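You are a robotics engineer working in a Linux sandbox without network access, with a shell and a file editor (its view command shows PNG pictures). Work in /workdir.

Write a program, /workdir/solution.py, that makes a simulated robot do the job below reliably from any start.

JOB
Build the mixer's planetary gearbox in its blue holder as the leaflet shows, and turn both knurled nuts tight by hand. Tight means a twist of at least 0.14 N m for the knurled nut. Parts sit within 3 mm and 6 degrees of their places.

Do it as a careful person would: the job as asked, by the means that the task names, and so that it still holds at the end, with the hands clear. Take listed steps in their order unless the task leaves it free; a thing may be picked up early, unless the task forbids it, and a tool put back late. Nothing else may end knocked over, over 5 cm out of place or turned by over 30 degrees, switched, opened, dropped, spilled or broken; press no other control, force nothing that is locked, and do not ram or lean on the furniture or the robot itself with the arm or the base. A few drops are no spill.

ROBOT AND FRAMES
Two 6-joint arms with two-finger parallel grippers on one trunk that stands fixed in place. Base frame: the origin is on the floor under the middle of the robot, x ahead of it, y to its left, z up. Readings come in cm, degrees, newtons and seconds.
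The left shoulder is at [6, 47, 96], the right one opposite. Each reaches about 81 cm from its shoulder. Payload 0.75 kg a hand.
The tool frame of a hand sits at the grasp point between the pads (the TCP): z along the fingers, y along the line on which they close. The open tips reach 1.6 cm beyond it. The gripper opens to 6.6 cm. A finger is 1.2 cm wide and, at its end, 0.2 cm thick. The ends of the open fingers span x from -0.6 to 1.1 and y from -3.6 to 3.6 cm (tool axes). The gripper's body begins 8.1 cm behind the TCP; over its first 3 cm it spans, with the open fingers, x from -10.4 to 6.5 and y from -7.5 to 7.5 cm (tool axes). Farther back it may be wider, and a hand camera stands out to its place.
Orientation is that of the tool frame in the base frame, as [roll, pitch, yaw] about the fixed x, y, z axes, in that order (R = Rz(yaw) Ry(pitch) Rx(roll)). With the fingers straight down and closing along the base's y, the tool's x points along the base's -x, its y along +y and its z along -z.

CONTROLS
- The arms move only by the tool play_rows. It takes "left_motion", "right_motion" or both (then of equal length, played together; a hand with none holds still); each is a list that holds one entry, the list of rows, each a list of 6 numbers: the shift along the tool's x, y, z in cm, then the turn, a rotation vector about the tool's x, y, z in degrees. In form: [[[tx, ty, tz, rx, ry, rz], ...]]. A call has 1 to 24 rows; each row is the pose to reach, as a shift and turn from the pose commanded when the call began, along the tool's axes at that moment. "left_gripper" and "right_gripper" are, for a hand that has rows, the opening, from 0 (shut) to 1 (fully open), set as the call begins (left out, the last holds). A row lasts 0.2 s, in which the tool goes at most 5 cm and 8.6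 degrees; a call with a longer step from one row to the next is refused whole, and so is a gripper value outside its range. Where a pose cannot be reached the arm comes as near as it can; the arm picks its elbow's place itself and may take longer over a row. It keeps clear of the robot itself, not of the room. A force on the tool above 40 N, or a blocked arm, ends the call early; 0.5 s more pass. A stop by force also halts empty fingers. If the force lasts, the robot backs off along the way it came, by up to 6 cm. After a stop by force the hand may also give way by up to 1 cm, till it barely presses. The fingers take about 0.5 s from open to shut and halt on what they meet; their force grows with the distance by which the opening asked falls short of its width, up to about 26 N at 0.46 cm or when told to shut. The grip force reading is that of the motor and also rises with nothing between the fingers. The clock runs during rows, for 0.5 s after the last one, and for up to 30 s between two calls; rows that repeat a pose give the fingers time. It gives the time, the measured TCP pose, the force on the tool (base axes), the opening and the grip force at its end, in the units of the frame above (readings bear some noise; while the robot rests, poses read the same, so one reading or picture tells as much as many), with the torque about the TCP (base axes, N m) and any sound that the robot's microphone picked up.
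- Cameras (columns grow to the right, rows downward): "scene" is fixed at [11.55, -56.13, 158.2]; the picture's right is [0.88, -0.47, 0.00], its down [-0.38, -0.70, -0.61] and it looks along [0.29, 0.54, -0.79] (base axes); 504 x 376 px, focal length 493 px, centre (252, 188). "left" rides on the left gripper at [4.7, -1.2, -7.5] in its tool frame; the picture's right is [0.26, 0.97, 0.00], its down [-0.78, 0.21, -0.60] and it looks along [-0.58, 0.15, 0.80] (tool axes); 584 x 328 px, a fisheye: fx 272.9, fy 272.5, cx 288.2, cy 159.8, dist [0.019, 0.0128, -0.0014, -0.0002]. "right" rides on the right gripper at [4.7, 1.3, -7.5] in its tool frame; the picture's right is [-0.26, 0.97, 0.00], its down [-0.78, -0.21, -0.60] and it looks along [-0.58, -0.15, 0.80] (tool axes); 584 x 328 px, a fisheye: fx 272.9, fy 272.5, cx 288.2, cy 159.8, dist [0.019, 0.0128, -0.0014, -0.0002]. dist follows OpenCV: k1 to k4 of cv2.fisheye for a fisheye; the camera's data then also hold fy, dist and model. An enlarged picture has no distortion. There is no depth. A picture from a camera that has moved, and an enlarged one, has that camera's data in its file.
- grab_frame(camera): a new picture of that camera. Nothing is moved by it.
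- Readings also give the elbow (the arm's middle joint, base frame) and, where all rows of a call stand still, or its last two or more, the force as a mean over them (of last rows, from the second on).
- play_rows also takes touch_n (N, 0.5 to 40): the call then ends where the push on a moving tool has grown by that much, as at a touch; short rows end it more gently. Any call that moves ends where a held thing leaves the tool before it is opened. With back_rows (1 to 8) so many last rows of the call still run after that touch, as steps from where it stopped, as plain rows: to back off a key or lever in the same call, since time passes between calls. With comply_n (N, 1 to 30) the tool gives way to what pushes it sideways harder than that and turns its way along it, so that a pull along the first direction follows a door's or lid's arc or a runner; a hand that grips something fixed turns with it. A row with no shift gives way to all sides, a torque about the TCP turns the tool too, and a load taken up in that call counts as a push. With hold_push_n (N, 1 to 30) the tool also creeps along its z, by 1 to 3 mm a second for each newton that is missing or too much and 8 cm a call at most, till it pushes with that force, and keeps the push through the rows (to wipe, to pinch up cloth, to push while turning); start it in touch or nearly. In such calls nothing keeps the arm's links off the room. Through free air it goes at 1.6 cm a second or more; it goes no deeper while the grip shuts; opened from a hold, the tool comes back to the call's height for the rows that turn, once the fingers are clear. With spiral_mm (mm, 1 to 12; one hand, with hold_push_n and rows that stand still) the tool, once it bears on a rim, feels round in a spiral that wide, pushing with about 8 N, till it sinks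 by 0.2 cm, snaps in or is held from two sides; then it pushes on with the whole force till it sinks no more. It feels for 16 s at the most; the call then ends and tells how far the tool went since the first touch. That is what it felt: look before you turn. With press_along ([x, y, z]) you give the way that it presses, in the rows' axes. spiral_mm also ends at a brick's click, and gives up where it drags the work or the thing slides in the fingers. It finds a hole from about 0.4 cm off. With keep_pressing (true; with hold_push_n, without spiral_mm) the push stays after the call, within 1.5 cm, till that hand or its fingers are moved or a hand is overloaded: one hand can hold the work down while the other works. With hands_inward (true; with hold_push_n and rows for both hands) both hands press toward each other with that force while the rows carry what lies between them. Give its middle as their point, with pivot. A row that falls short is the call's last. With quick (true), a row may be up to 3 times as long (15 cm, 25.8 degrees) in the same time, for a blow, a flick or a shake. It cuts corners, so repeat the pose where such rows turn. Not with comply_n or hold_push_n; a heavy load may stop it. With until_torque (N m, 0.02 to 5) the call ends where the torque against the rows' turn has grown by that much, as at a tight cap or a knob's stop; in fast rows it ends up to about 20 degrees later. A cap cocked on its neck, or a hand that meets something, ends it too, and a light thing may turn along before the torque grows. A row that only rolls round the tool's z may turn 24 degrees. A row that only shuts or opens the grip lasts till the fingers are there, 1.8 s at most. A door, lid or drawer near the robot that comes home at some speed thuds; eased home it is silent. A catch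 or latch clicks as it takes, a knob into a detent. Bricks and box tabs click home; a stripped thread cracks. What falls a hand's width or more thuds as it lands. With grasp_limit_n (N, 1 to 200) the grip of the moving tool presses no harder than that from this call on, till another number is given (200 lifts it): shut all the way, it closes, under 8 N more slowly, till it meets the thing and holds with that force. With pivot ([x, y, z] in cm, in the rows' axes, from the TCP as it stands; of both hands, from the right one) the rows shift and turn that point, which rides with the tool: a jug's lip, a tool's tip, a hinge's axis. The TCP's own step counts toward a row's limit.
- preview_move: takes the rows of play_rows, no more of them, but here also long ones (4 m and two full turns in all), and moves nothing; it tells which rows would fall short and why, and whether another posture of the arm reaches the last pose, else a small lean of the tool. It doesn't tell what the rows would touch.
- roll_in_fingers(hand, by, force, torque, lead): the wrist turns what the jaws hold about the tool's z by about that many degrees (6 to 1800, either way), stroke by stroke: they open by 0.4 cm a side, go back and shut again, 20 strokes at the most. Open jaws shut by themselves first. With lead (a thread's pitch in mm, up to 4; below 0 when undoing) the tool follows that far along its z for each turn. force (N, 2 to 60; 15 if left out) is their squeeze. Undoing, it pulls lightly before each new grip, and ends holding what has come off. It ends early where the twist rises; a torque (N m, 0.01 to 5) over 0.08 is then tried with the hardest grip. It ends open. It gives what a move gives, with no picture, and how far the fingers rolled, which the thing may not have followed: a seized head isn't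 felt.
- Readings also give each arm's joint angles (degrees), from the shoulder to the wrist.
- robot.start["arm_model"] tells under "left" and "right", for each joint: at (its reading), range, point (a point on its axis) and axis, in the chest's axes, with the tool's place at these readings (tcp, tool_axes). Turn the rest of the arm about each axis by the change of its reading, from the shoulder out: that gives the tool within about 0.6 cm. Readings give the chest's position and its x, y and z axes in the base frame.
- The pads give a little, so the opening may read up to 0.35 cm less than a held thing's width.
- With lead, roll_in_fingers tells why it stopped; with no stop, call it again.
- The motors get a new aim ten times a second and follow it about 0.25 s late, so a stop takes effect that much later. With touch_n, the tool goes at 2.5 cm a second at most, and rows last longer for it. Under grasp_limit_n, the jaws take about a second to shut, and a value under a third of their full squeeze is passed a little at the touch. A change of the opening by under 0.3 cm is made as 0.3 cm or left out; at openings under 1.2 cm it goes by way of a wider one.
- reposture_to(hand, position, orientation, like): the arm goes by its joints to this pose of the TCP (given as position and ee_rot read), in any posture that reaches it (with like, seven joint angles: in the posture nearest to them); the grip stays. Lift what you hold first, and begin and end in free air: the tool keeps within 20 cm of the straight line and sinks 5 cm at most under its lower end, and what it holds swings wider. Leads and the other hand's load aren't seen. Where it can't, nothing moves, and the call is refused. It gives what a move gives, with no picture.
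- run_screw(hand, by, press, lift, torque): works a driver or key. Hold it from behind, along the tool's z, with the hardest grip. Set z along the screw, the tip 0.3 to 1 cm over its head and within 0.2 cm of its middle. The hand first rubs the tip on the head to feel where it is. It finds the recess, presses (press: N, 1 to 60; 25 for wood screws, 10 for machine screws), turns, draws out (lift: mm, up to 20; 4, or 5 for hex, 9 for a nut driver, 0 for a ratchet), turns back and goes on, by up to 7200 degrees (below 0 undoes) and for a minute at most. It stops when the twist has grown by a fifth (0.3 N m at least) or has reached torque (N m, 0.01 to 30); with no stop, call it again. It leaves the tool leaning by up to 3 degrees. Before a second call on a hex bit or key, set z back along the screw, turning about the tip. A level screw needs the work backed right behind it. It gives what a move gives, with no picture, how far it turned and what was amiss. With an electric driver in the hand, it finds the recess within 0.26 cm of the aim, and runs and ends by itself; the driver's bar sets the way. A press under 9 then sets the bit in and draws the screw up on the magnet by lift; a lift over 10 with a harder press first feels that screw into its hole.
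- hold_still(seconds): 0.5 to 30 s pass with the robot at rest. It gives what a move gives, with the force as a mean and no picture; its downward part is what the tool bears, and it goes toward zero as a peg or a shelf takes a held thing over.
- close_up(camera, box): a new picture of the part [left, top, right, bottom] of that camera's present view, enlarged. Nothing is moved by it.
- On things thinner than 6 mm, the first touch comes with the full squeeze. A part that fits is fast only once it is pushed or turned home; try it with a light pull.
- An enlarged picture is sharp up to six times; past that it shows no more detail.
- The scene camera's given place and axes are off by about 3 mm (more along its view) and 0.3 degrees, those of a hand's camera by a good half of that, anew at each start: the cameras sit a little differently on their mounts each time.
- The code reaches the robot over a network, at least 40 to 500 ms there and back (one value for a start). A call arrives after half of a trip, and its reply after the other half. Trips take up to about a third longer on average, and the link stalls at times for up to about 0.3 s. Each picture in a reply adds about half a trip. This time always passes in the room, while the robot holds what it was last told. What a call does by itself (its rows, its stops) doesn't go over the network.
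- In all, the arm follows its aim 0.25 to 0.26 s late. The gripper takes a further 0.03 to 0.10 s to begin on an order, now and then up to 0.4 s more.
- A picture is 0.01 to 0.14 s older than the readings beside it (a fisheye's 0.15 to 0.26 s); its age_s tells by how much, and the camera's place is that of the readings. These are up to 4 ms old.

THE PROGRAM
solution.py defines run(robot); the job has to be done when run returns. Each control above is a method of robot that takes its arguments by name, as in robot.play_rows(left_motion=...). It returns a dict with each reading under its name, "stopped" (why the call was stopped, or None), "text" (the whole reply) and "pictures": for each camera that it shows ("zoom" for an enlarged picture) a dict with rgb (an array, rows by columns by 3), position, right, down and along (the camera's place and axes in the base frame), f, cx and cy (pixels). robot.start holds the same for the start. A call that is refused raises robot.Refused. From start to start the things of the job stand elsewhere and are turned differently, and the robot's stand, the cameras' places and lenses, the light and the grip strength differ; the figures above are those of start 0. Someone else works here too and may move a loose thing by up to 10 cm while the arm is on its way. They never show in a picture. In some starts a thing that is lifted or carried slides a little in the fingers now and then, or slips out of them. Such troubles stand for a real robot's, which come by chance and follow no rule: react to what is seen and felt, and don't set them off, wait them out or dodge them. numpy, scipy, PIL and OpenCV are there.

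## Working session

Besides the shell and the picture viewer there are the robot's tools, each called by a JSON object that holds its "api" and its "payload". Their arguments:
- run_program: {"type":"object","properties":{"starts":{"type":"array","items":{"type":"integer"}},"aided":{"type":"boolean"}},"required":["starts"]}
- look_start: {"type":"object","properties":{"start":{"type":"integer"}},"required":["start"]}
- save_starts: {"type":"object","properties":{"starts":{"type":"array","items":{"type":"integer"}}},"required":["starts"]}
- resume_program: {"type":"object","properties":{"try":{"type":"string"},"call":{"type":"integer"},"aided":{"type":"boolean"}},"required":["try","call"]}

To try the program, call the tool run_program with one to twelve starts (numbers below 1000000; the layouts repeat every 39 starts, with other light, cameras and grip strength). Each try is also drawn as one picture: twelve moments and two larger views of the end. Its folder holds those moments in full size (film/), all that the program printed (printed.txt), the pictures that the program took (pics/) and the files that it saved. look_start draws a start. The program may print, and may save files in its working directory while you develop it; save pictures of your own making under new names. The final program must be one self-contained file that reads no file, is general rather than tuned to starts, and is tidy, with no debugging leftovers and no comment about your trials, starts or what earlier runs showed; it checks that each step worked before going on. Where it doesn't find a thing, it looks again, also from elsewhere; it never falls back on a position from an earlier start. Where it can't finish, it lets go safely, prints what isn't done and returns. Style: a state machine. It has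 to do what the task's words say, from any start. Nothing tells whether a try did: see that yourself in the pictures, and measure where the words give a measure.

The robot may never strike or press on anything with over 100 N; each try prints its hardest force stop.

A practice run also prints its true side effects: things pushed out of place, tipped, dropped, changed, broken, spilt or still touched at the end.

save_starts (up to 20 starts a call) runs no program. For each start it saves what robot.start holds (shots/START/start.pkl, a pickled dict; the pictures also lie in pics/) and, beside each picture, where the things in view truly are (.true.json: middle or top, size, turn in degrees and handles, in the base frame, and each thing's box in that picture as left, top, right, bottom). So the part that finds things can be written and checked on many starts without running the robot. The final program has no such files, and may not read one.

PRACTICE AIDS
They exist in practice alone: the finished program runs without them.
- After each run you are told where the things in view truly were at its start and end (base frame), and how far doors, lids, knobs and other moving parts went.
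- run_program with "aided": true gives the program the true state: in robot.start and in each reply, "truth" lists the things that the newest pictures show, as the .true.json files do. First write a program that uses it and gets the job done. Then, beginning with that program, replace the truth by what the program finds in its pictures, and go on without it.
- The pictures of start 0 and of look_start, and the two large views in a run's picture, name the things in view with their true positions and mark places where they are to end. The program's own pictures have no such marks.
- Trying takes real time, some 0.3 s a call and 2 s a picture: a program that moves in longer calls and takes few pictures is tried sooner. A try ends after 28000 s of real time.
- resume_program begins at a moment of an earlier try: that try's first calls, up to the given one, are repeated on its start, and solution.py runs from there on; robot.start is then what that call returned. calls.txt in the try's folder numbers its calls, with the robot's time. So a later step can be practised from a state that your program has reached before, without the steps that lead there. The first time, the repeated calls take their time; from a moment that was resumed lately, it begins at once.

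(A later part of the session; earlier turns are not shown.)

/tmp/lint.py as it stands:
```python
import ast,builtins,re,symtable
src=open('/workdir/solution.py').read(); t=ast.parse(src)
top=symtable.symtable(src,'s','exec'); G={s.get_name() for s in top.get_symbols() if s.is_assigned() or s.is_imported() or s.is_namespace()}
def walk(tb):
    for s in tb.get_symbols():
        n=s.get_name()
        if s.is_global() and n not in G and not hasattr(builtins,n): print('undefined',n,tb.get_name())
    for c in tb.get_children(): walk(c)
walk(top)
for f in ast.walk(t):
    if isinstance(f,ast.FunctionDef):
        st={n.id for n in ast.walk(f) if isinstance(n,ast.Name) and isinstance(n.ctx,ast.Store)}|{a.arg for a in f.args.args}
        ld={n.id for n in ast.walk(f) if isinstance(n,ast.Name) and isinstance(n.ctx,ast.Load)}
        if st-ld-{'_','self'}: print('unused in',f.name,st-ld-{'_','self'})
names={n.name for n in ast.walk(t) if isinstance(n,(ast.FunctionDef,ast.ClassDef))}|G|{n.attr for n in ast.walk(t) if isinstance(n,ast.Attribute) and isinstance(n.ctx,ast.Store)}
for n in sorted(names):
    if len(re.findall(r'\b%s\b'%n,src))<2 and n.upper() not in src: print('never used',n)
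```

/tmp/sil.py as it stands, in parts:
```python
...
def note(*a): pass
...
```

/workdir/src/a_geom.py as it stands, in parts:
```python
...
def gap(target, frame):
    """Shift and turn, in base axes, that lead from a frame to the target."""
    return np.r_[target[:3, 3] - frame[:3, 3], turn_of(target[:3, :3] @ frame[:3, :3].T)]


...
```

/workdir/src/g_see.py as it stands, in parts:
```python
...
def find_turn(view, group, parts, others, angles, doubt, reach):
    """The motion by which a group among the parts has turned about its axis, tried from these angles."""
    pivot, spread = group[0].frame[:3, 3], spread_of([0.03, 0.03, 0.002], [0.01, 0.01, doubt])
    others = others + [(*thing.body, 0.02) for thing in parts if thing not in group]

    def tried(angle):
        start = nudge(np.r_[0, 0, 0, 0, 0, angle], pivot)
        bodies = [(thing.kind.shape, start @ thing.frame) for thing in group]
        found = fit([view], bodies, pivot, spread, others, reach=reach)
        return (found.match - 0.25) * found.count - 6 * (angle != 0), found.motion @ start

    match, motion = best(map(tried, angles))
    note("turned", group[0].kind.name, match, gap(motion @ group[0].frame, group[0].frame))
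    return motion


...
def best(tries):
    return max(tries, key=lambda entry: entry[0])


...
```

```bash
cd /workdir; python3 - <<'P'
f='src/g_see.py'
s=open(f).read()
a='''    match, motion = best(map(tried, angles))
    note("turned", group[0].kind.name, match, gap(motion @ group[0].frame, group[0].frame))
    return motion
'''
b='''    return best(map(tried, angles))[1]
'''
assert a in s
open(f,'w').write(s.replace(a,b))
P
./mk; python3 /tmp/lint.py; cat src/a_geom.py src/b_shape.py src/c_view.py
```

```text
"""Builds the mixer's planetary gearbox in its blue holder, and turns both knurled nuts tight.

The holder and the parts are found by fitting their shapes to the edges in the cameras' pictures.
The arms lie well off their readings, so each one is calibrated on the holder, and every grasp and
every insertion is steered by close views from the hand's camera. Job, at the end, is the state
machine. It follows the leaflet's order, checks each part in its place before it goes on, and looks
for any part that was moved or dropped.
"""

import collections
import contextlib
import enum
import functools
import itertools
import math
from dataclasses import dataclass, field, replace

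import cv2
import numpy as np
from scipy import ndimage
from scipy.optimize import least_squares, nnls
from scipy.spatial import ConvexHull
from scipy.spatial.transform import Rotation

# ----------------------------------------------------------------------------------------------
# Frames. Lengths are in cm, angles in degrees, poses are 4 x 4 matrices.
# ----------------------------------------------------------------------------------------------

RAD = np.pi / 180
BENCH = 74.0
UP = np.array([0.0, 0.0, 1.0])


def turn(vector):
    return cv2.Rodrigues(np.asarray(vector, float) * RAD)[0]


def turn_of(matrix):
    return Rotation.from_matrix(matrix).as_rotvec(degrees=True)


def about_y(angle):
    cos, sin = math.cos(angle * RAD), math.sin(angle * RAD)
    return np.array([[cos, 0, sin], [0, 1, 0], [-sin, 0, cos]])


def about_z(angle):
    cos, sin = math.cos(angle * RAD), math.sin(angle * RAD)
    return np.array([[cos, -sin, 0], [sin, cos, 0], [0, 0, 1]])


def pose(position=(0, 0, 0), rotation=None, yaw=0.0):
    result = np.eye(4)
    result[:3, :3] = about_z(yaw) if rotation is None else rotation
    result[:3, 3] = position
    return result


def inverse(frame):
    return pose(-frame[:3, :3].T @ frame[:3, 3], frame[:3, :3].T)


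def carry(frame, points):
    return np.asarray(points, float) @ frame[:3, :3].T + frame[:3, 3]


def nudge(step, pivot):
    """The motion that turns by step[3:] about the pivot and shifts by step[:3]."""
    rotation = turn(step[3:])
    return pose(pivot - rotation @ pivot + step[:3], rotation)


def shifted(frame, shift):
    return pose(frame[:3, 3] + shift, frame[:3, :3])


def gap(target, frame):
    """Shift and turn, in base axes, that lead from a frame to the target."""
    return np.r_[target[:3, 3] - frame[:3, 3], turn_of(target[:3, :3] @ frame[:3, :3].T)]


def between(start, end, share):
    step = gap(end, start) * share
    return pose(start[:3, 3] + step[:3], turn(step[3:]) @ start[:3, :3])


def yaw_of(frame):
    return np.arctan2(frame[1, 0] - frame[0, 1], frame[0, 0] + frame[1, 1]) / RAD


def tilt_of(frame):
    return np.arccos(np.clip(frame[2, 2], -1, 1)) / RAD


def tipped(frame):
    return tilt_of(frame) > 25


def on_its_side(frame):
    return 25 < tilt_of(frame) < 155


def tilted_to(frame, tilt, pivot):
    """The frame with another tilt in the same direction."""
    axis = unit(np.cross(UP, frame[:3, 2]))
    return nudge(np.r_[0, 0, 0, axis * (tilt - tilt_of(frame))], pivot) @ frame


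def unspun(frame):
    """The frame spun about its z till its y is level, or for a standing one, along the base's."""
    axis = frame[:3, 2]
    side = unit(np.cross(UP, axis) if on_its_side(frame) else np.cross(axis, (1, 0, 0)))
    return pose(frame[:3, 3], np.stack([np.cross(side, axis), side, axis], 1))


def wrap(angle, period=360.0):
    return (angle + period / 2) % period - period / 2


def heading(angle):
    return np.stack([np.cos(angle * RAD), np.sin(angle * RAD), np.zeros_like(angle)], -1)


def length(vector):
    return np.linalg.norm(vector, axis=-1)


def unit(vector):
    return vector / (length(vector)[..., None] + 1e-12)


# ----------------------------------------------------------------------------------------------
# Shapes: edges to look for, and solids that hide them or stand in the way.
# ----------------------------------------------------------------------------------------------


class Shape:
    def __init__(self, spacing=0.12):
        self.spacing = spacing
        self.points = np.zeros((0, 3))
        self.tangents = np.zeros((0, 3))
        self.barrels = []
        self.tubes = []
        self.hulls = []
        self.corners = []

    def add(self, points, tangents):
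        self.points = np.vstack([self.points, points])
        self.tangents = np.vstack([self.tangents, np.broadcast_to(tangents, np.shape(points))])
        return self

    def line(self, start, end):
        start, end = np.array(start, float), np.array(end, float)
        count = max(1, round(length(end - start) / self.spacing))
        along = (np.arange(count)[:, None] + 0.5) / count
        return self.add(start + along * (end - start), unit(end - start))

    def outline(self, corners, z):
        for start, end in zip(corners, np.roll(corners, 1, axis=0)):
            self.line([*start[:2], z], [*end[:2], z])
        return self

    def circle(self, radius, z, at=(0, 0), angles=None):
        if angles is None:
            count = max(12, round(2 * np.pi * radius / self.spacing))
            angles = (np.arange(count) + 0.5) * 360 / count
        return self.add(heading(angles) * radius + [*at, z], heading(angles + 90))

    def barrel(self, radius, low, high, at=(0, 0)):
        """The two sides of an upright cylinder, wherever it is seen from."""
        count = max(2, round((high - low) / self.spacing))
        heights = low + (np.arange(count) + 0.5) / count * (high - low)
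        self.barrels.append((np.array([*at, 0.0]), radius, heights))
        return self

    def tube(self, radius, low, high, bore=0.0, at=(0, 0)):
        self.tubes.append((*at, radius, bore, low, high))
        return self

    def drum(self, radius, low, high, bore=0.0):
        self.tube(radius, low, high, bore).barrel(radius, low, high)
        return self.circle(radius, low).circle(radius, high)

    def pin(self, radius, low, high, at=(0, 0)):
        """An upright rod with a chamfered end."""
        self.tube(radius, low, high - 0.1, at=at).barrel(radius, low, high - 0.1, at)
        return self.circle(radius - 0.09, high, at).circle(radius, high - 0.1, at)

    def teeth(self, count, tip, root, z):
        for angle in np.arange(count) * 360 / count:
            out, side = heading(angle), heading(angle + 90)
            self.add([out * tip + UP * z], side)
            for way in (-0.065, 0.065):
                self.add([out * (tip + root) / 2 + side * way + UP * z],
                         unit(out * (tip - root) - side * way))
        return self

    def hull(self, corners):
        self.corners.append(np.asarray(corners, float))
        self.hulls.append(np.unique(ConvexHull(corners).equations.round(6), axis=0))
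        return self

    def box(self, xs, ys, zs):
        return self.hull(np.array(list(itertools.product(xs, ys, zs)), float))

    def skin(self):
        """Points spread over its solids."""
        points = []
        for x, y, radius, bore, low, high in self.tubes:
            for out in np.arange(radius, bore, -0.5):
                count = int(out * 16) + 4
                rim = heading(np.arange(count) * 360 / count) * out + (x, y, 0)
                levels = np.linspace(high, low, int((high - low) / 0.4) + 2)
                points += [rim + UP * z for z in levels[:None if out == radius else 1]]
        for corners in self.corners:
            for start, end in itertools.combinations(corners, 2):
                points.append(np.linspace(start, end, int(length(end - start) / 0.5) + 2))
        return np.unique(np.vstack(points).round(3), axis=0)

    def edges(self, eye):
        """Edge points and their directions, for an eye given in the shape's frame."""
        points, tangents = [self.points], [self.tangents]
        for centre, radius, heights in self.barrels:
            towards = eye[:2] - centre[:2]
            if length(towards) > radius + 0.5:
                middle = np.arctan2(towards[1], towards[0]) / RAD
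                half = np.arccos(radius / length(towards)) / RAD
                for side in (middle - half, middle + half):
                    points.append(centre + heading(side) * radius + heights[:, None] * UP)
                    tangents.append(np.tile(UP, (len(heights), 1)))
        return np.vstack(points), np.vstack(tangents)

    def hides(self, points, eye, grow):
        """Which points, in the shape's frame, lie behind its solids grown by so much."""
        rays = eye - points
        rays[np.abs(rays) < 1e-9] = 1e-9
        hidden = np.zeros(len(points), bool)
        for x, y, radius, bore, low, high in self.tubes:
            ends = (np.array([[low - grow], [high + grow]]) - points[:, 2]) / rays[:, 2]
            first, last = np.maximum(ends.min(0), 0), np.minimum(ends.max(0), 1)
            start, slope = points[:, :2] - (x, y), rays[:, :2]
            nearest = np.clip(-(start * slope).sum(1) / (slope ** 2).sum(1), first, last)
            least, at_first, at_last = (
                length(start + slope * t[:, None]) for t in (nearest, first, last))
            hidden |= ((first < last) & (least < radius + grow)
                       & (np.maximum(at_first, at_last) > bore - grow * (bore > 0)))
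        for planes in self.hulls:
            rate = rays @ planes[:, :3].T + 1e-12
            cross = (grow - planes[:, 3] - points @ planes[:, :3].T) / rate
            first = np.where(rate < 0, cross, 0).max(1, initial=0)
            last = np.where(rate > 0, cross, 1).min(1, initial=1)
            hidden |= first < last
        return hidden

    def distance(self, points):
        """About how far points, in the shape's frame, are from its solids."""
        nearest = np.full(len(points), 99.0)
        for x, y, radius, bore, low, high in self.tubes:
            out = length(points[:, :2] - (x, y))
            across = np.maximum(out - radius, bore - out) if bore else out - radius
            upright = np.maximum(low - points[:, 2], points[:, 2] - high)
            outside = np.hypot(np.maximum(across, 0), np.maximum(upright, 0))
            nearest = np.minimum(nearest, outside + np.minimum(np.maximum(across, upright), 0))
        for planes in self.hulls:
            nearest = np.minimum(nearest, (points @ planes[:, :3].T + planes[:, 3]).max(1))
        return nearest


# ----------------------------------------------------------------------------------------------
# Pictures, and fitting shapes to their edges.
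# ----------------------------------------------------------------------------------------------

CLIPPED = 249


def camera_frame(picture):
    axes = np.stack([picture["right"], picture["down"], picture["along"]], 1)
    return pose(picture["position"], Rotation.from_matrix(axes).as_matrix())


def tint_of(rgb):
    """How much redder and bluer than green pixels are, and how light, as logarithms."""
    red, green, blue = np.moveaxis(np.log(rgb + 8), -1, 0)
    return np.stack([red - green, blue - green, green], -1)


class View:
    """A picture with its lens, the camera's best known pose, and the tint that it gives the bench."""

    def __init__(self, picture, frame=None, bench=None):
        self.rgb = np.asarray(picture["rgb"])
        self.frame = camera_frame(picture) if frame is None else frame
        self.focal = np.array([picture["f"], picture.get("fy", picture["f"])])
        self.centre = np.array([picture["cx"], picture["cy"]]) - 0.5
        self.fisheye = picture["dist"] if picture.get("model") == "fisheye" else None
        self.size = np.array(self.rgb.shape[1::-1])
        self.blockers = []
        self.grains = {}
        self.smooth = cv2.GaussianBlur(self.rgb.astype(np.float32), (0, 0), 0.8)
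        self.bench = self.find_bench_tint() if bench is None else bench

    @property
    def eye(self):
        return self.frame[:3, 3]

    def find_bench_tint(self):
        """The commonest tint among the lighter pixels that show the middle of the bench."""
        places = np.stack(np.meshgrid(np.arange(36, 55), np.arange(-40, 23), BENCH), -1).reshape(-1, 3)
        rgb = self.sample(self.project(places)[None])[0][self.sees(places)]
        tints = tint_of(rgb[rgb.max(1) < CLIPPED])
        if len(tints) < 50:
            return np.array([-0.18, -0.18, 5.1])
        tints = tints[tints[:, 2] > np.percentile(tints[:, 2], 90) - 0.6]
        alike = length(tints[:, None, :2] - tints[:, :2]) < 0.05
        return np.median(tints[alike[alike.sum(1).argmax()]], 0)

    def tint(self):
        """How much redder and bluer than the green bench each pixel is, and how much lighter."""
        rgb = self.smooth.copy()
        only_green = (rgb[..., 1] >= CLIPPED) & (rgb[..., ::2] < CLIPPED).all(-1)
        unclipped = ((rgb[..., ::2] + 8) / np.exp(self.bench[:2])).min(-1) - 8
        rgb[only_green, 1] = np.maximum(rgb[..., 1], unclipped)[only_green]
        tint = tint_of(rgb) - self.bench
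        greenish = (length(tint[..., :2]) < 0.1) & (tint[..., 2] > -0.8)
        return tint - (np.median(tint[greenish], 0) if greenish.mean() > 0.02 else 0)

    def colours(self):
        redder, bluer, lighter = np.moveaxis(self.tint, 2, 0)
        blurred = cv2.GaussianBlur(lighter, (0, 0), 1)
        plain = np.hypot(*np.gradient(blurred)) < 0.04
        red = redder + np.minimum(bluer, 0) > 0.38
        white = self.smooth[..., 2] < self.smooth[..., 0] + 4
        return {"green": (np.hypot(redder, bluer) < 0.1) & plain,
                "blue": (bluer > 0.15) & (bluer > redder + 0.1) & ~white,
                "red": red,
                "bronze": (redder - bluer > 0.4) & ~red,
                "black": lighter < -0.5}

    def has_colour(self, colour, shape, frame, others=(), strict=True):
        """Whether a body's pixels go with this colour. Steel may mirror something dark, so it is only
        told from black if strict."""
        pixels = self.grid[0][self.covered_by(shape, frame)]
        level = carry(frame, shape.skin.mean(0))[2]
        x, y = pixels[self.sees(self.on_level(pixels, level), others)].T
        if not len(x):
            return False
        for hue, share in (("red", 0.15), ("bronze", 0.13)):
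            if self.colours[hue][y, x].mean() > share:
                return colour == hue
        lighter = np.median(self.tint[y, x, 2])
        if colour == "steel":
            return not strict or lighter > -0.78
        return colour == "black" and (not strict or lighter < -0.4)

    def grid(self):
        """Pixels spread over the picture, and the places on the bench's level that they show."""
        step = 1 if self.fisheye is not None else 2
        pixels = np.stack(np.meshgrid(*(np.arange(0, size, step) for size in self.size)), -1)
        return pixels, self.on_level(pixels, BENCH)

    def covered_by(self, shape, frame, grow=0.0):
        """Which pixels of the grid show this body."""
        pixels, places = self.grid
        outline = self.project(carry(frame, shape.skin))
        margin = 2 + 1.5 * grow * self.scale(frame[:3, 3])
        near = ((pixels > outline.min(0) - margin) & (pixels < outline.max(0) + margin)).all(-1)
        back, beyond = inverse(frame), 2 * places[near] - self.eye
        near[near] = shape.hides(carry(back, beyond), carry(back, self.eye), grow)
        return near

    def project(self, points):
        local = (np.asarray(points, float) - self.eye) @ self.frame[:3, :3]
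        if self.fisheye is None:
            return local[..., :2] / np.maximum(local[..., 2:], 1e-3) * self.focal + self.centre
        out = length(local[..., :2])[..., None] + 1e-9
        angle = np.arctan2(out, local[..., 2:])
        bent = angle * np.polyval([*self.fisheye[::-1], 1], angle ** 2)
        return local[..., :2] / out * bent * self.focal + self.centre

    def rays(self, pixels):
        flat = (np.asarray(pixels, float) - self.centre) / self.focal
        if self.fisheye is not None:
            bent = angle = length(flat)[..., None] + 1e-9
            for _ in range(6):
                angle = bent / np.polyval([*self.fisheye[::-1], 1], angle ** 2)
            flat = flat / bent * np.tan(np.minimum(angle, 1.5))
        return unit(np.concatenate([flat, np.ones_like(flat[..., :1])], -1)) @ self.frame[:3, :3].T

    def on_level(self, pixels, z):
        rays = self.rays(pixels)
        return self.eye + rays * ((z - self.eye[2]) / np.minimum(rays[..., 2:], -1e-3))

    def inside(self, pixels, margin=0):
        return ((pixels >= margin) & (pixels <= self.size - 1 - margin)).all(-1)

    def scale(self, point):
        """Pixels to the cm at a point."""
        across = unit(np.cross(point - self.eye, self.frame[:3, 1]))
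        return length(self.project(point + 0.1 * across) - self.project(point)) * 10

    def box_round(self, point, radius):
        """The square of the picture that shows what lies round a point."""
        half = np.clip(radius * self.scale(point), self.size[0] / 12, self.size[1] / 2)
        middle = np.clip(self.project(point), half, self.size - half)
        return [*(middle - half).tolist(), *(middle + half).tolist()]

    def sample(self, pixels, image=None):
        pixels = np.asarray(pixels, np.float32)
        return cv2.remap(self.smooth if image is None else image, pixels[..., 0], pixels[..., 1],
                         cv2.INTER_LINEAR, borderMode=cv2.BORDER_REPLICATE)

    def sees(self, points, others=()):
        """Which points are in the picture and behind nothing."""
        seen = self.inside(self.project(points), 3)
        for shape, frame, grow in [*others, *self.blockers]:
            back = inverse(frame)
            seen[seen] = ~shape.hides(carry(back, points[seen]), carry(back, self.eye), grow)
        return seen

    def edges(self, bodies, others=()):
        """Points of the bodies' visible edges, their pixels, and the edges' normals there."""
        points, tangents = [], []
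        for shape, frame in bodies:
            local, along = shape.edges(carry(inverse(frame), self.eye))
            points.append(carry(frame, local))
            tangents.append(along @ frame[:3, :3].T)
        points, tangents = np.vstack(points), np.vstack(tangents)
        seen = self.sees(points, [(*body, -0.012) for body in bodies] + list(others))
        seen &= np.abs((unit(points - self.eye) * tangents).sum(1)) < 0.97
        points, tangents = points[seen], tangents[seen]
        pixels = self.project(points)
        along = unit(self.project(points + 0.01 * tangents) - pixels)
        return points, pixels, along[:, ::-1] * (1, -1)

    def steps_across(self, pixels, normals, reach):
        """Where the colour steps along each normal within so many pixels, and how clearly."""
        offsets = np.arange(-reach - 2.0, reach + 2.5)
        sideways = normals[:, ::-1] * (1, -1)
        middle = pixels[:, None] + normals[:, None] * offsets[:, None]
        left, centre, right = (self.sample(middle + k * sideways[:, None]) for k in (-1.5, 0, 1.5))
        profile = (left + centre + right) / 3
        slope = length(profile[:, 2:] - profile[:, :-2]) / 2
        drift = length(right - left)[:, 2:-2] / 3
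        before, here, after = slope[:, :-2], slope[:, 1:-1], slope[:, 2:]
        peak = (here > before) & (here >= after) & self.inside(middle[:, 2:-2], 2)
        place = offsets[2:-2] + 0.5 * (before - after) / np.minimum(before - 2 * here + after, -1e-6)
        clarity = here ** 2 / (here ** 2 + 25 + 4 * drift ** 2)
        return np.where(peak, place, 0), np.where(peak, clarity, 0)

    def grain_of(self, shrink):
        """The direction of the edges, as a doubled angle, in the picture made smaller."""
        if shrink not in self.grains:
            small = cv2.resize(cv2.GaussianBlur(self.smooth, (0, 0), 0.6 * shrink), None,
                               fx=1 / shrink, fy=1 / shrink, interpolation=cv2.INTER_LINEAR)
            across, down = (cv2.Sobel(small, cv2.CV_32F, 1 - k, k) / 8 for k in (0, 1))
            xx, yy, xy = (across ** 2).sum(2), (down ** 2).sum(2), (across * down).sum(2)
            self.grains[shrink] = np.stack([xx - yy, 2 * xy]) / (xx + yy + 20)
        return self.grains[shrink]

    def best_shift(self, bodies, reach, others=(), grain=0.06):
        """The shift in pixels, within reach (cm), that lays the bodies' edges on the picture's."""
        points, pixels, normals = self.edges(bodies, others)
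        if len(points) < 8:
            return np.zeros(2), 0.0
        scale = self.scale(points.mean(0))
        shrink = max(1.0, round(2 * grain * scale) / 2)
        span = int(np.ceil(reach * scale / shrink))
        grain = self.grain_of(shrink)
        cells = np.round((pixels + 0.5) / shrink + 0.5).astype(int)
        cells = np.clip(cells, 0, np.array(grain.shape[:0:-1]) + 1)
        grain = np.pad(grain, ((0, 0), (span + 1, span + 1), (span + 1, span + 1)))
        doubled = np.stack([normals[:, 0] ** 2 - normals[:, 1] ** 2, 2 * normals.prod(1)], 1)
        score = np.zeros((2 * span + 1,) * 2, np.float32)
        for (x, y), (a, b) in zip(cells, doubled.astype(np.float32)):
            window = grain[:, y:y + 2 * span + 1, x:x + 2 * span + 1]
            score += a * window[0] + b * window[1]
        y, x = np.unravel_index(score.argmax(), score.shape)
        return (np.array([x, y]) - span) * shrink, float(score.max() / len(cells))


@dataclass
class Fit:
    motion: np.ndarray
    match: float
    count: int


def spread_of(shift, angle):
    """Covariance of a pose from its standard deviations of shift and of turn."""
    return np.diag(np.r_[np.broadcast_to(shift, 3), np.broadcast_to(angle, 3)] ** 2 + 1e-10)


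def pixel_rates(view, points, pivot):
    """How the points' pixels follow a nudge about the pivot."""
    pixels = view.project(points)
    by_shift = np.stack([view.project(points + 0.01 * axis) - pixels for axis in np.eye(3)], 2) * 100
    by_turn = np.cross((points - pivot)[:, None], by_shift) * RAD
    return np.concatenate([by_shift, by_turn], 2)


def fit(views, bodies, pivot, spread, others=(), search=0.0, reach=0.2, grain=0.06):
    """Move the bodies as one, within the given spread, till their edges lie on the pictures'."""
    stiffness = np.linalg.inv(spread)
    step = np.zeros(6)

    def moved():
        return [(shape, nudge(step, pivot) @ frame) for shape, frame in bodies]

    if search:
        shift, _ = views[0].best_shift(bodies, search, others, grain)
        points = views[0].edges(bodies, others)[0]
        if len(points):
            rates = pixel_rates(views[0], points, pivot).reshape(-1, 6)
            weight = 10 / len(points)
            step = np.linalg.solve(weight * rates.T @ rates + stiffness,
                                   weight * rates.T @ np.tile(shift, len(points)))
    for width in (reach, reach / 2, reach / 4):
        found = []
        for view in views:
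            points, pixels, normals = view.edges(moved(), others)
            if len(points) >= 6:
                window = max(3, int(round(width * view.scale(points.mean(0)))))
                rates = np.einsum("nk,nkj->nj", normals, pixel_rates(view, points, pivot + step[:3]))
                found.append((rates, window, *view.steps_across(pixels, normals, window)))
        change = np.zeros(6)
        for share in (0.5, 0.5, 0.35, 0.35, 0.25, 0.25, 0.2):
            information, pull, matches = stiffness.copy(), -stiffness @ (step + change), [np.zeros(0)]
            for rates, window, places, clarity in found:
                blur = max(0.8, share * window)
                misses = places - (rates @ change)[:, None]
                likely = clarity * np.exp(-0.5 * (misses / blur) ** 2)
                likely /= likely.sum(1, keepdims=True) + 0.2
                trust = 1 / (4 * blur ** 2)
                information += trust * (rates.T * likely.sum(1)) @ rates
                pull += trust * rates.T @ (likely * misses).sum(1)
                matches.append((clarity * (np.abs(misses) < 1.5)).max(1))
            change += np.linalg.solve(information, pull)
            matches = np.concatenate(matches)
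        step = np.r_[step[:3] + change[:3], turn_of(turn(change[3:]) @ turn(step[3:]))]
    match = float(matches.mean()) if len(matches) else 0.0
    return Fit(nudge(step, pivot), match, len(matches))
```

```bash
cd /workdir; cat src/d_parts.py src/e_arm.py
```

```text
# ----------------------------------------------------------------------------------------------
# The holder and the parts. Each frame lies on the axis, at the bottom; ears lie along its y.
# ----------------------------------------------------------------------------------------------


def rectangle(x, y):
    return np.array([[x, y], [-x, y], [-x, -y], [x, -y]])


def holder_shape():
    shape = Shape(0.2).box((-4.2, 4.2), (-5.5, 5.5), (0, 0.6)).outline(rectangle(4.17, 5.46), 0.58)
    shape.outline(rectangle(2.65, 3.1), 3.6).outline(rectangle(2.65, 3.1), 0.6)
    shape.outline(rectangle(0.5, 2.8) - (3.45, 0), 0.65).circle(1.0, 2.36)
    for side in (-1, 1):
        shape.box((side * 1.9, side * 2.65), (-3.1, 3.1), (0, 3.6))
        shape.box((-2.65, 2.65), (side * 2.35, side * 3.1), (0, 3.6))
        shape.line((side * 1.9, -3.1, 3.6), (side * 1.9, 3.1, 3.6))
        shape.line((-1.7, side * 2.35, 3.6), (1.7, side * 2.35, 3.6))
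    for corner, bolt in zip(rectangle(2.65, 3.1), rectangle(3.4, 4.7)):
        shape.line((*corner, 0.6), (*corner, 3.6))
        shape.outline(heading(np.arange(6) * 60.0)[:, :2] * 0.425 + bolt, 0.9)
        shape.tube(0.37, 0, 0.9, at=bolt)
    return shape


def add_ears(shape, low, high, holes=True):
    for side, at in zip((-1, 1), STUDS):
        angles = np.arange(-135.0, 136, 15) + 90 * side
        shape.tube(0.62, low, high, 0.28 * holes, at).barrel(0.62, low, high, at)
        shape.circle(0.62, low, at, angles).circle(0.62, high, at, angles)
        shape.box((-0.35, 0.35), (side * 2.7, side * 3.1), (low, high))
        if holes:
            shape.circle(0.37, high, at)
    return shape


def housing_shape():
    shape = add_ears(Shape().drum(2.8, 1.4, 2.6, 1.62), 1.4, 2.6, holes=False)
    shape.tube(1.7, 0, 1.7, 0.82).circle(1.705, 2.6).circle(1.62, 1.7).circle(0.82, 1.7)
    for at in STUDS:
        shape.pin(0.245, 2.6, 7.52, at)
    return shape


def ring_shape(height):
    return add_ears(Shape().drum(2.8, 0, height, 2.35), 0, height)


def cover_shape():
    shape = add_ears(Shape().drum(2.8, 0, 0.7, 0.55), 0, 0.7).drum(1.47, 0.7, 1.58, 1.12)
    return shape.circle(1.2, 1.58).circle(0.55, 0.88)


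def carrier_shape(pins, low, high, top, *shaft):
    """The shaft is given by pieces: radius, lower and upper end."""
    shape = Shape(0.1).drum(2.15, low, high - 0.045).circle(2.105, high)
    for radius, lower, upper in shaft:
        shape.tube(radius, lower - 0.1, upper).barrel(radius, lower, upper).circle(radius + 0.01, lower)
    for at in pin_places(pins):
        shape.pin(0.29, high, top, at)
    return shape


def pin_places(count):
    return heading(np.arange(count) * 360 / count)[:, :2] * 1.5


def bearing_shape(radius, height, bore, seal):
    shape = Shape(0.08).drum(radius, 0, height - 0.04, bore).circle(bore, height - 0.04)
    for edge in (bore + 0.045, *seal, radius - 0.043):
        shape.circle(edge, height)
    return shape


def planet_shape(height):
    shape = Shape(0.06).tube(0.85, 0, height, 0.3).teeth(18, 0.96, 0.78, height)
    shape.circle(0.38, height).circle(0.31, height - 0.07).barrel(0.97, 0, height)
    return shape.circle(0.97, 0, angles=np.arange(18) * 20.0)


def pinion_shape():
    shape = Shape(0.08).tube(0.55, 0, 1.0).teeth(12, 0.68, 0.48, 1.0).barrel(0.66, 0, 1.0)
    return shape.circle(0.66, 0, angles=np.arange(12) * 30.0).pin(0.39, 1.0, 3.8)


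def nut_shape():
    ridges = np.arange(30) * 12.0
    shape = Shape(0.05).tube(0.89, 1.8, 1.9, 0.33).tube(0.94, 1.0, 1.81, 0.27).barrel(1.015, 1.0, 1.82)
    for (radius, half, z), way in itertools.product(((0.922, 0.034, 1.9), (0.977, 0.047, 1.83)), (-1, 1)):
        out, side = heading(ridges), heading(ridges + 90) * way
        shape.add(out * radius + side * half + UP * z, unit(out - 1.1 * side))
    shape.circle(1.015, 1.0, angles=ridges).circle(0.325, 1.9).circle(0.279, 1.84)
    return shape.tube(0.6, 0, 1.0).barrel(0.6, 0, 1.0).circle(0.6, 0)


def block_shape():
    corners = rectangle(2.28, 9.6)
    shape = Shape(0.25).box((-2.28, 2.28), (-9.6, 9.6), (0, 2.72)).outline(corners, 0).outline(corners, 2.72)
    return shape.circle(0.95, 2.72, (0, -6.5)).circle(0.95, 2.72, (0, 6.5))


@dataclass(eq=False)
class Kind:
    name: str
    shape: Shape
    colour: str
    height: float
    width: float  # between the fingers
    grip: float  # how low the fingertips come, above its bottom
    period: float  # the turn after which it looks the same, 0 for any
    eared: bool = False
    reversible: bool = False
    lying: tuple = ()  # the tilts at which it rests when it has tipped over, the usual one first

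    @property
    def size(self):
        return 8.1 if self.eared else max(self.height, self.width)

    @property
    def phases(self):
        """Turns to try, so that one of them lays its teeth about right."""
        return np.arange(3) * self.period / 3 if 0 < self.period <= 30 else [0]

    def least_match(self, frame):
        """Chance lays many edges of a small part, and few of a large one."""
        if tipped(frame):
            return 0.55 if self.size < 4 else 0.5
        return 0.58 if self.width < 2 else 0.5

    def middle(self, frame):
        return carry(frame, UP * self.height / 2)

    def heights(self, frame):
        """How high its lowest and its highest point lie."""
        return np.sort(carry(frame, self.shape.skin)[:, 2])[[0, -1]]


STUDS = np.array([[0, -3.42], [0, 3.42]])
HOLDER = holder_shape()
HOUSING = Kind("housing", housing_shape(), "steel", 7.5, 5.6, 1.6, 180, eared=True)
LARGE_BEARING = Kind("large bearing", bearing_shape(1.6, 0.9, 0.753, (0.957, 1.425)), "red",
                     0.9, 3.2, 0.45, 0, reversible=True)
OUTPUT_CARRIER = Kind("output carrier",
                      carrier_shape(4, 4.31, 4.85, 6.0, (0.67, 0.1, 1.5), (0.725, 1.52, 4.31)), "steel",
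                      6.0, 4.3, 4.0, 90, lying=(71, 88, 125, 180))
STEEL_PLANET = Kind("steel planet", planet_shape(1.2), "steel",
                    1.2, 1.8, 0.55, 20, reversible=True, lying=(90,))
TALL_RING = Kind("tall black ring gear", ring_shape(2.0), "black",
                 2.0, 5.6, 0.7, 180, eared=True, reversible=True)
BLACK_CARRIER = Kind("black planet carrier", carrier_shape(3, 1.36, 1.77, 2.6, (0.65, 0.1, 1.36)), "black",
                     2.6, 4.3, 1.25, 120, lying=(42, 180))
BRONZE_PLANET = Kind("bronze planet", planet_shape(0.9), "bronze",
                     0.9, 1.8, 0.3, 20, reversible=True, lying=(90,))
SHORT_RING = Kind("short bronze ring gear", ring_shape(1.4), "bronze",
                  1.4, 5.6, 0.3, 180, eared=True, reversible=True)
PINION = Kind("motor pinion", pinion_shape(), "steel", 3.8, 0.78, 2.8, 30, lying=(95,))
COVER = Kind("end cover", cover_shape(), "steel", 1.58, 2.94, 0.85, 180, eared=True)
SMALL_BEARING = Kind("small bearing", bearing_shape(1.1, 0.7, 0.4, (0.58, 0.985)), "red",
                     0.7, 2.2, 0.2, 0, reversible=True)
NUT = Kind("knurled nut", nut_shape(), "bronze", 1.9, 2.0, 1.0, 12, lying=(90, 68, 180))
BLOCK = Kind("wooden block", block_shape(), "bronze", 2.72, 19.2, 0, 180)
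PARTS = [HOUSING, LARGE_BEARING, OUTPUT_CARRIER, STEEL_PLANET, TALL_RING, BLACK_CARRIER,
         BRONZE_PLANET, SHORT_RING, PINION, COVER, SMALL_BEARING, NUT]


# ----------------------------------------------------------------------------------------------
# The gripper, in the tool's frame.
# ----------------------------------------------------------------------------------------------

FULL_OPENING = 6.6
PINCH = np.array([0.41, 0, 1.15])
FINGER = [(1.6, -0.09, 0.91, 0, 0.18), (-1, -1.04, 1.42, 0.26, 1.35),
          (-4.5, -2.8, 2.0, 0.48, 2.9), (-8.1, -3.2, 2.9, 0.6, 3.6)]


@functools.lru_cache(maxsize=None)
def fingers(opening):
    """Both fingers, from their sections: height, least and most x, inner and outer y."""
    shape = Shape(0.08)
    for side in (-1, 1):
        sections = [np.array([(x, side * (opening / 2 + y), z) for x, y in
                              ((back, inner), (front, inner), (front, outer), (back, outer))])
                    for z, back, front, inner, outer in FINGER]
        for lower, upper in itertools.pairwise(sections):
            shape.hull(np.vstack([lower, upper]))
        tip, above = sections[:2]
        shape.line(tip[0], tip[1]).line(tip[1], tip[2]).line(tip[0], above[0]).line(tip[2], above[2])
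    return shape


def palm_shape():
    shape = Shape().box((-3.6, 3.6), (-7.5, 7.5), (-12, -8.1)).box((2, 6.7), (-3.6, 3.6), (-12, -6.9))
    shape.hull([(x, y, z) for y in (-2.4, 2.4)
                for x, z in ((-3, -8.1), (-10.5, -9.4), (-12, -12), (-9, -15), (-3, -15))])
    return shape.box((-4, 4), (-4, 4), (-24, -12))


PALM = palm_shape()
TIP_CORNERS = np.array([(x, 0, FINGER[0][0]) for x in FINGER[0][1:3]])
HAND_CORNERS = np.vstack([PINCH, *PALM.corners])
# ----------------------------------------------------------------------------------------------
# The arms.
# ----------------------------------------------------------------------------------------------

JOINTS = [0, 1, 3, 4, 5, 6]
SHOULDER = 1
PLAY = np.array([0.3, 1.7, 0.3, 0.3, 0.2, 0.4])  # how far a joint's aim turns back before it follows


class Trouble(Exception):
    """A step did not go as planned."""


class Chain:
    """The angles of an arm's six joints against the pose of its tool."""

    def __init__(self, model, chest):
        at = np.array(model["at"])[JOINTS]
        _, self.shoulder, elbow, _, wrist, _ = np.array(model["point"])[JOINTS] + chest
        self.limits = np.array(model["range"])[JOINTS].T
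        self.sense = np.sign(model["axis"][0][2])
        upper = elbow - self.shoulder
        self.upper, self.fore = length(upper), length(wrist - elbow)
        self.hand = length(model["tcp"] + chest - wrist)
        self.crook = math.atan2(upper @ heading(self.sense * at[0]), upper[2]) / RAD - at[1]

    def forward(self, angles):
        swing, shoulder, elbow, twist, bend, roll = angles
        base = about_z(self.sense * swing)
        fore = base @ about_y(shoulder + elbow)
        tool = fore @ about_z(self.sense * twist) @ about_y(bend) @ about_z(self.sense * roll)
        return pose(self.shoulder + self.upper * base @ about_y(shoulder + self.crook)[:, 2]
                    + self.fore * fore[:, 2] + self.hand * tool[:, 2], tool)

    def backward(self, tool):
        """The angles for a pose, with the elbow up and the wrist bent forward; None if too far."""
        x, y, z = tool[:3, 3] - self.hand * tool[:3, 2] - self.shoulder
        span = math.hypot(x, y, z)
        if not 10 < span < self.upper + self.fore + 2:
            return None
        span = min(span, self.upper + self.fore - 0.2)
        swing = math.atan2(y, x) / RAD
        elbow = math.acos((span ** 2 - self.upper ** 2 - self.fore ** 2) / (2 * self.upper * self.fore))
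        shoulder = math.atan2(math.hypot(x, y), z) - math.atan2(
            self.fore * math.sin(elbow), self.upper + self.fore * math.cos(elbow))
        wrist = (about_z(swing) @ about_y((shoulder + elbow) / RAD)).T @ tool[:3, :3]
        return np.array([self.sense * swing, shoulder / RAD - self.crook, elbow / RAD + self.crook,
                         self.sense * math.atan2(wrist[1, 2], wrist[0, 2]) / RAD,
                         math.acos(min(1.0, wrist[2, 2])) / RAD,
                         self.sense * math.atan2(wrist[2, 1], -wrist[2, 0]) / RAD])

    def nearest(self, tool, angles):
        """The angles for a pose that lies close to the one at the given angles."""
        for _ in range(4):
            rates = self.rates(angles)
            angles = angles + np.linalg.solve(rates.T @ rates + 1e-4 * np.eye(6),
                                              rates.T @ gap(tool, self.forward(angles)))
        return angles

    def rates(self, angles):
        here = self.forward(angles)
        return np.stack([gap(self.forward(angles + step), here) for step in np.eye(6) / 100], 1) * 100


class Arm:
    """One arm. Its motors lag behind their aim and the tool lies off their readings; poses given
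    to it and read from it are true ones, as well as the pictures have shown them."""

    def __init__(self, robot, name):
        self.robot, self.name = robot, name
        self.chain = Chain(robot.start["arm_model"][name], np.array(robot.start["chest position"]))
        self.note(robot.start)
        self.aim = self.chain.forward(self.angles)
        self.lens = View(robot.start["pictures"][name])
        self.given_mount = self.mount = inverse(self.aim) @ self.lens.frame
        self.offsets = np.zeros(6)
        self.correction = np.eye(4)
        self.lag = np.array([-0.1, -1.8, 0.3, 0.0, -0.5, -0.2])
        self.play = PLAY / 2
        self.asked = FULL_OPENING

    def note(self, reply):
        rotation = Rotation.from_euler("xyz", reply[self.name + "_ee_rot"], degrees=True)
        self.angles = self.chain.nearest(pose(reply[self.name + "_position"], rotation.as_matrix()),
                                         np.array(reply[self.name + "_joint angles"])[JOINTS])
        self.opening = reply[self.name + "_opening"]
        self.force = np.array(reply[self.name + "_wrist_force"])
        self.torque = np.array(reply[self.name + "_wrist_torque"])

    @property
    def tool(self):
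        return self.tool_at(self.angles)

    def tool_at(self, angles):
        return self.correction @ self.chain.forward(angles + self.offsets)

    def angles_for(self, tool):
        angles = self.chain.backward(inverse(self.correction) @ tool)
        return None if angles is None else angles - self.offsets

    def strain(self, tool):
        """How awkward a pose is for the arm: 0 at ease, 1 or more where it must not be sent."""
        angles = self.angles_for(tool)
        if angles is None:
            return 9.0
        low, high = self.chain.limits
        room = np.minimum(angles - low, high - angles).min()
        return max(0.0, (12 - room) / 8, (50 - angles[2]) / 24, (30 - angles[4]) / 18,
                   (abs(angles[3]) - 100) / 40)

    def send(self, aims, **options):
        """Send the motors' aim through these poses. Returns why it was stopped, if it was."""
        for first in range(0, len(aims), 24):
            back = inverse(self.aim)
            rows = [[*(back @ aim)[:3, 3].tolist(), *turn_of((back @ aim)[:3, :3]).tolist()]
                    for aim in aims[first:first + 24]]
            reply = self.robot.play_rows(**{self.name + "_motion": [rows]}, **options)
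            self.note(reply)
            self.aim = aims[first + len(rows) - 1]
            if reply["stopped"]:
                self.aim = self.chain.forward(self.angles)
                return reply["stopped"]
            if "out of reach" in reply["text"]:
                self.aim_here(reply)
                return "out of reach"
        return None

    def aim_here(self, reply):
        """Set the motors' aim, which is not known after a row fell short, to where the tool is."""
        self.aim = self.chain.forward(self.angles)
        self.note(self.robot.reposture_to(
            hand=self.name, position=reply[self.name + "_position"],
            orientation=reply[self.name + "_ee_rot"], like=reply[self.name + "_joint angles"]))

    @property
    def lead(self):
        return self.chain.nearest(self.aim, self.angles) - self.angles

    def drive(self, path, **options):
        """Run the joints' aim through these angles."""
        aims = [self.aim]
        for aim in map(self.chain.forward, path):
            start, way = aims[-1], gap(aim, aims[-1])
            count = int(max(length(way[:3]) / 4.8, length(way[3:]) / 8.3)) + 1
            aims += [between(start, aim, (k + 1) / count) for k in range(count)]
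        stopped = self.send(aims[1:], **options)
        if stopped:
            self.play = PLAY / 2
            raise Trouble(stopped)

    def follow(self, path, **options):
        """Run the joints through these angles, leading each by its usual lag in the way it goes."""
        aims, last = [], self.angles
        for angles in path:
            before = self.play
            self.play = np.where(np.abs(angles - last) > 0.015, PLAY * (angles > last), before)
            if abs(self.play - before)[SHOULDER] > 0.6:
                aims.append(last + self.lag + self.play)
            aims.append(angles + self.lag + self.play)
            last = angles
        self.drive(aims, **options)
        self.lag = self.lag + np.clip(last - self.angles, -0.6, 0.6) / 4

    def glide(self, path, pace=1.0, **options):
        """Follow a line of joint angles, easing in and out."""
        path = np.vstack([self.angles, path])
        low, high = self.chain.limits
        if np.abs(np.diff(path, axis=0)).max() > 35 or not ((low < path) & (path < high))[1:].all():
            raise Trouble("the joints cannot follow this way")
        tools = [self.chain.forward(angles) for angles in path]
        ways = np.array([gap(*pair) for pair in itertools.pairwise(tools)])
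        marks = np.cumsum(np.r_[0, np.maximum(length(ways[:, :3]) / 3, length(ways[:, 3:]) / 7)])
        marks /= pace
        ease = min(marks[-1] / 2, 1.5)
        count = int(marks[-1] + 2 * ease) + 2
        speed = np.minimum(np.arange(count) + 0.7, np.arange(count)[::-1] + 0.3).clip(0, 2 * ease + 0.01)
        times = np.cumsum(speed) / speed.sum() * marks[-1]
        self.follow(np.stack([np.interp(times, marks, joint) for joint in path.T], 1), **options)

    def through(self, tools):
        """Joint angles for these poses."""
        path = [self.angles_for(tool) for tool in tools]
        if any(angles is None for angles in path):
            raise Trouble("out of reach")
        return path

    def line(self, start, end):
        """Joint angles along the straight line between two poses."""
        way = gap(end, start)
        count = int(max(length(way[:3]), length(way[3:]) / 3)) + 1
        return self.through(between(start, end, (k + 1) / count) for k in range(count))

    def slide(self, target, pace=0.6, **options):
        self.glide(self.line(self.tool, target), pace, **options)

    def rise(self, height, pace):
        """Go straight up, at first slowly."""
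        start = self.tool
        self.slide(shifted(start, UP * 1.2), 0.15)
        self.slide(shifted(start, UP * height), pace)

    def miss(self, target, point):
        """Shift of a point of the tool, and turn, that are left to the target."""
        return np.r_[carry(target, point) - carry(self.tool, point), gap(target, self.tool)[3:]]

    def approach(self, miss, point, side_lead=0.8):
        """One fine step. A joint that turns back gets lost in its play, so few of them do. The aim
        gets at most so far beside a tool that is held up."""
        if length(miss[:2]) > 4 or length(miss[3:]) > 25:
            raise Trouble("the arm is far from its place")
        rates = self.chain.rates(self.angles + self.offsets)
        rates[:3] += np.cross(rates[3:].T * RAD, self.tool[:3, :3] @ point).T
        weights = np.array([50, 50, 12, 2, 2, 1])
        gains = np.r_[0.65, 0.65, 0.85, [np.clip(length(miss[3:]) / 3, 0.4, 0.9)] * 3]
        weighted = np.vstack([rates * weights[:, None], 1.5 * np.eye(6)])
        wanted = np.r_[miss * weights * gains, np.zeros(6)]
        ways, choices = np.where(self.play > PLAY / 2, 1, -1), []
        for signs in map(np.array, itertools.product((1, -1), repeat=6)):
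            amounts, left = nnls(weighted * signs, wanted)
            bother = (signs != ways) @ [2, 9 * (ways[SHOULDER] > 0), 3, 1, 2, 0.1]
            choices.append((left ** 2 + bother, amounts * signs))
        change = min(choices, key=lambda choice: choice[0])[1]
        lead = self.lead - 0.6 * PLAY * ways * (change * ways < -0.01)
        sideways = rates[:2] @ lead
        if length(sideways) > side_lead:
            lead -= np.linalg.solve(rates, np.r_[sideways - side_lead * unit(sideways), np.zeros(4)])
        if change[SHOULDER] > 0.01:
            lead[SHOULDER] = max(self.lead[SHOULDER], self.lag[SHOULDER] + PLAY[SHOULDER] - 0.4)
        elif change[SHOULDER] < -0.01:
            lead[SHOULDER] = min(self.lead[SHOULDER], self.lag[SHOULDER] + 0.3)
        self.play = np.where(np.abs(change) > 0.01, PLAY * (change > 0), self.play)
        self.drive([self.angles + lead + share * change for share in (0.7, 1)])

    def settle(self, target, point=PINCH, within=0.08, under=0.3):
        """Bring a point of the tool to where it lies in the target pose, or at most so far under."""
        for tried in range(24):
            miss, slack = self.miss(target, point), max(1, tried / 8)
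            if (length(miss[:2]) < within * slack and -0.1 < miss[2] / slack < under
                    and length(miss[3:]) < 1.2 * slack):
                return
            if tried % 7 == 4 and length(miss[3:]) > 1.5 * slack:  # fine steps mend no tilt
                self.slide(shifted(target, UP * 0.6), 0.3)
            else:
                self.approach(np.r_[miss[:2], max(miss[2], -0.4), miss[3:]], point)
        raise Trouble("the arm does not get to its place")

    def relax(self):
        """Take the downward push off the tool."""
        lead = self.lead
        lead[SHOULDER] = min(lead[SHOULDER], self.lag[SHOULDER] + PLAY[SHOULDER] - 0.5)
        self.drive([self.angles + lead])

    def grip(self, opening, force=200):
        self.asked = float(np.clip(opening, 0, FULL_OPENING))
        return self.send([self.aim], grasp_limit_n=force,
                         **{self.name + "_gripper": self.asked / FULL_OPENING})

    def holds(self, kind):
        return self.asked == 0 and abs(self.opening + 0.1 - kind.width) < 0.3

    def look(self, point, radius):
        """An enlarged picture of what lies round a point."""
        self.lens.frame = self.tool @ self.mount
        reply = self.robot.close_up(camera=self.name, box=self.lens.box_round(point, radius))
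        return self.view_of(reply["pictures"]["zoom"])

    def look_wide(self):
        return self.view_of(self.robot.grab_frame(camera=self.name)["pictures"][self.name])

    def look_at_fingers(self):
        """A picture of the open fingers, placed in the tool's frame."""
        view = self.look(carry(self.tool, [0.3, 0, 1]), 4.5)
        view.blockers, view.frame = [], self.mount
        return view

    def correct(self, motion, view):
        """Take in that the world appeared in a view as if moved so."""
        back = inverse(motion)
        self.correction = back @ self.correction
        view.frame = back @ view.frame
        view.blockers = [(shape, back @ frame, grow) for shape, frame, grow in view.blockers]

    def view_of(self, picture):
        self.angles = self.chain.nearest(camera_frame(picture) @ inverse(self.given_mount), self.angles)
        view = View(picture, self.tool @ self.mount, self.lens.bench)
        view.blockers.append((fingers(round(self.opening, 1)), self.tool, 0.06))
        return view
```

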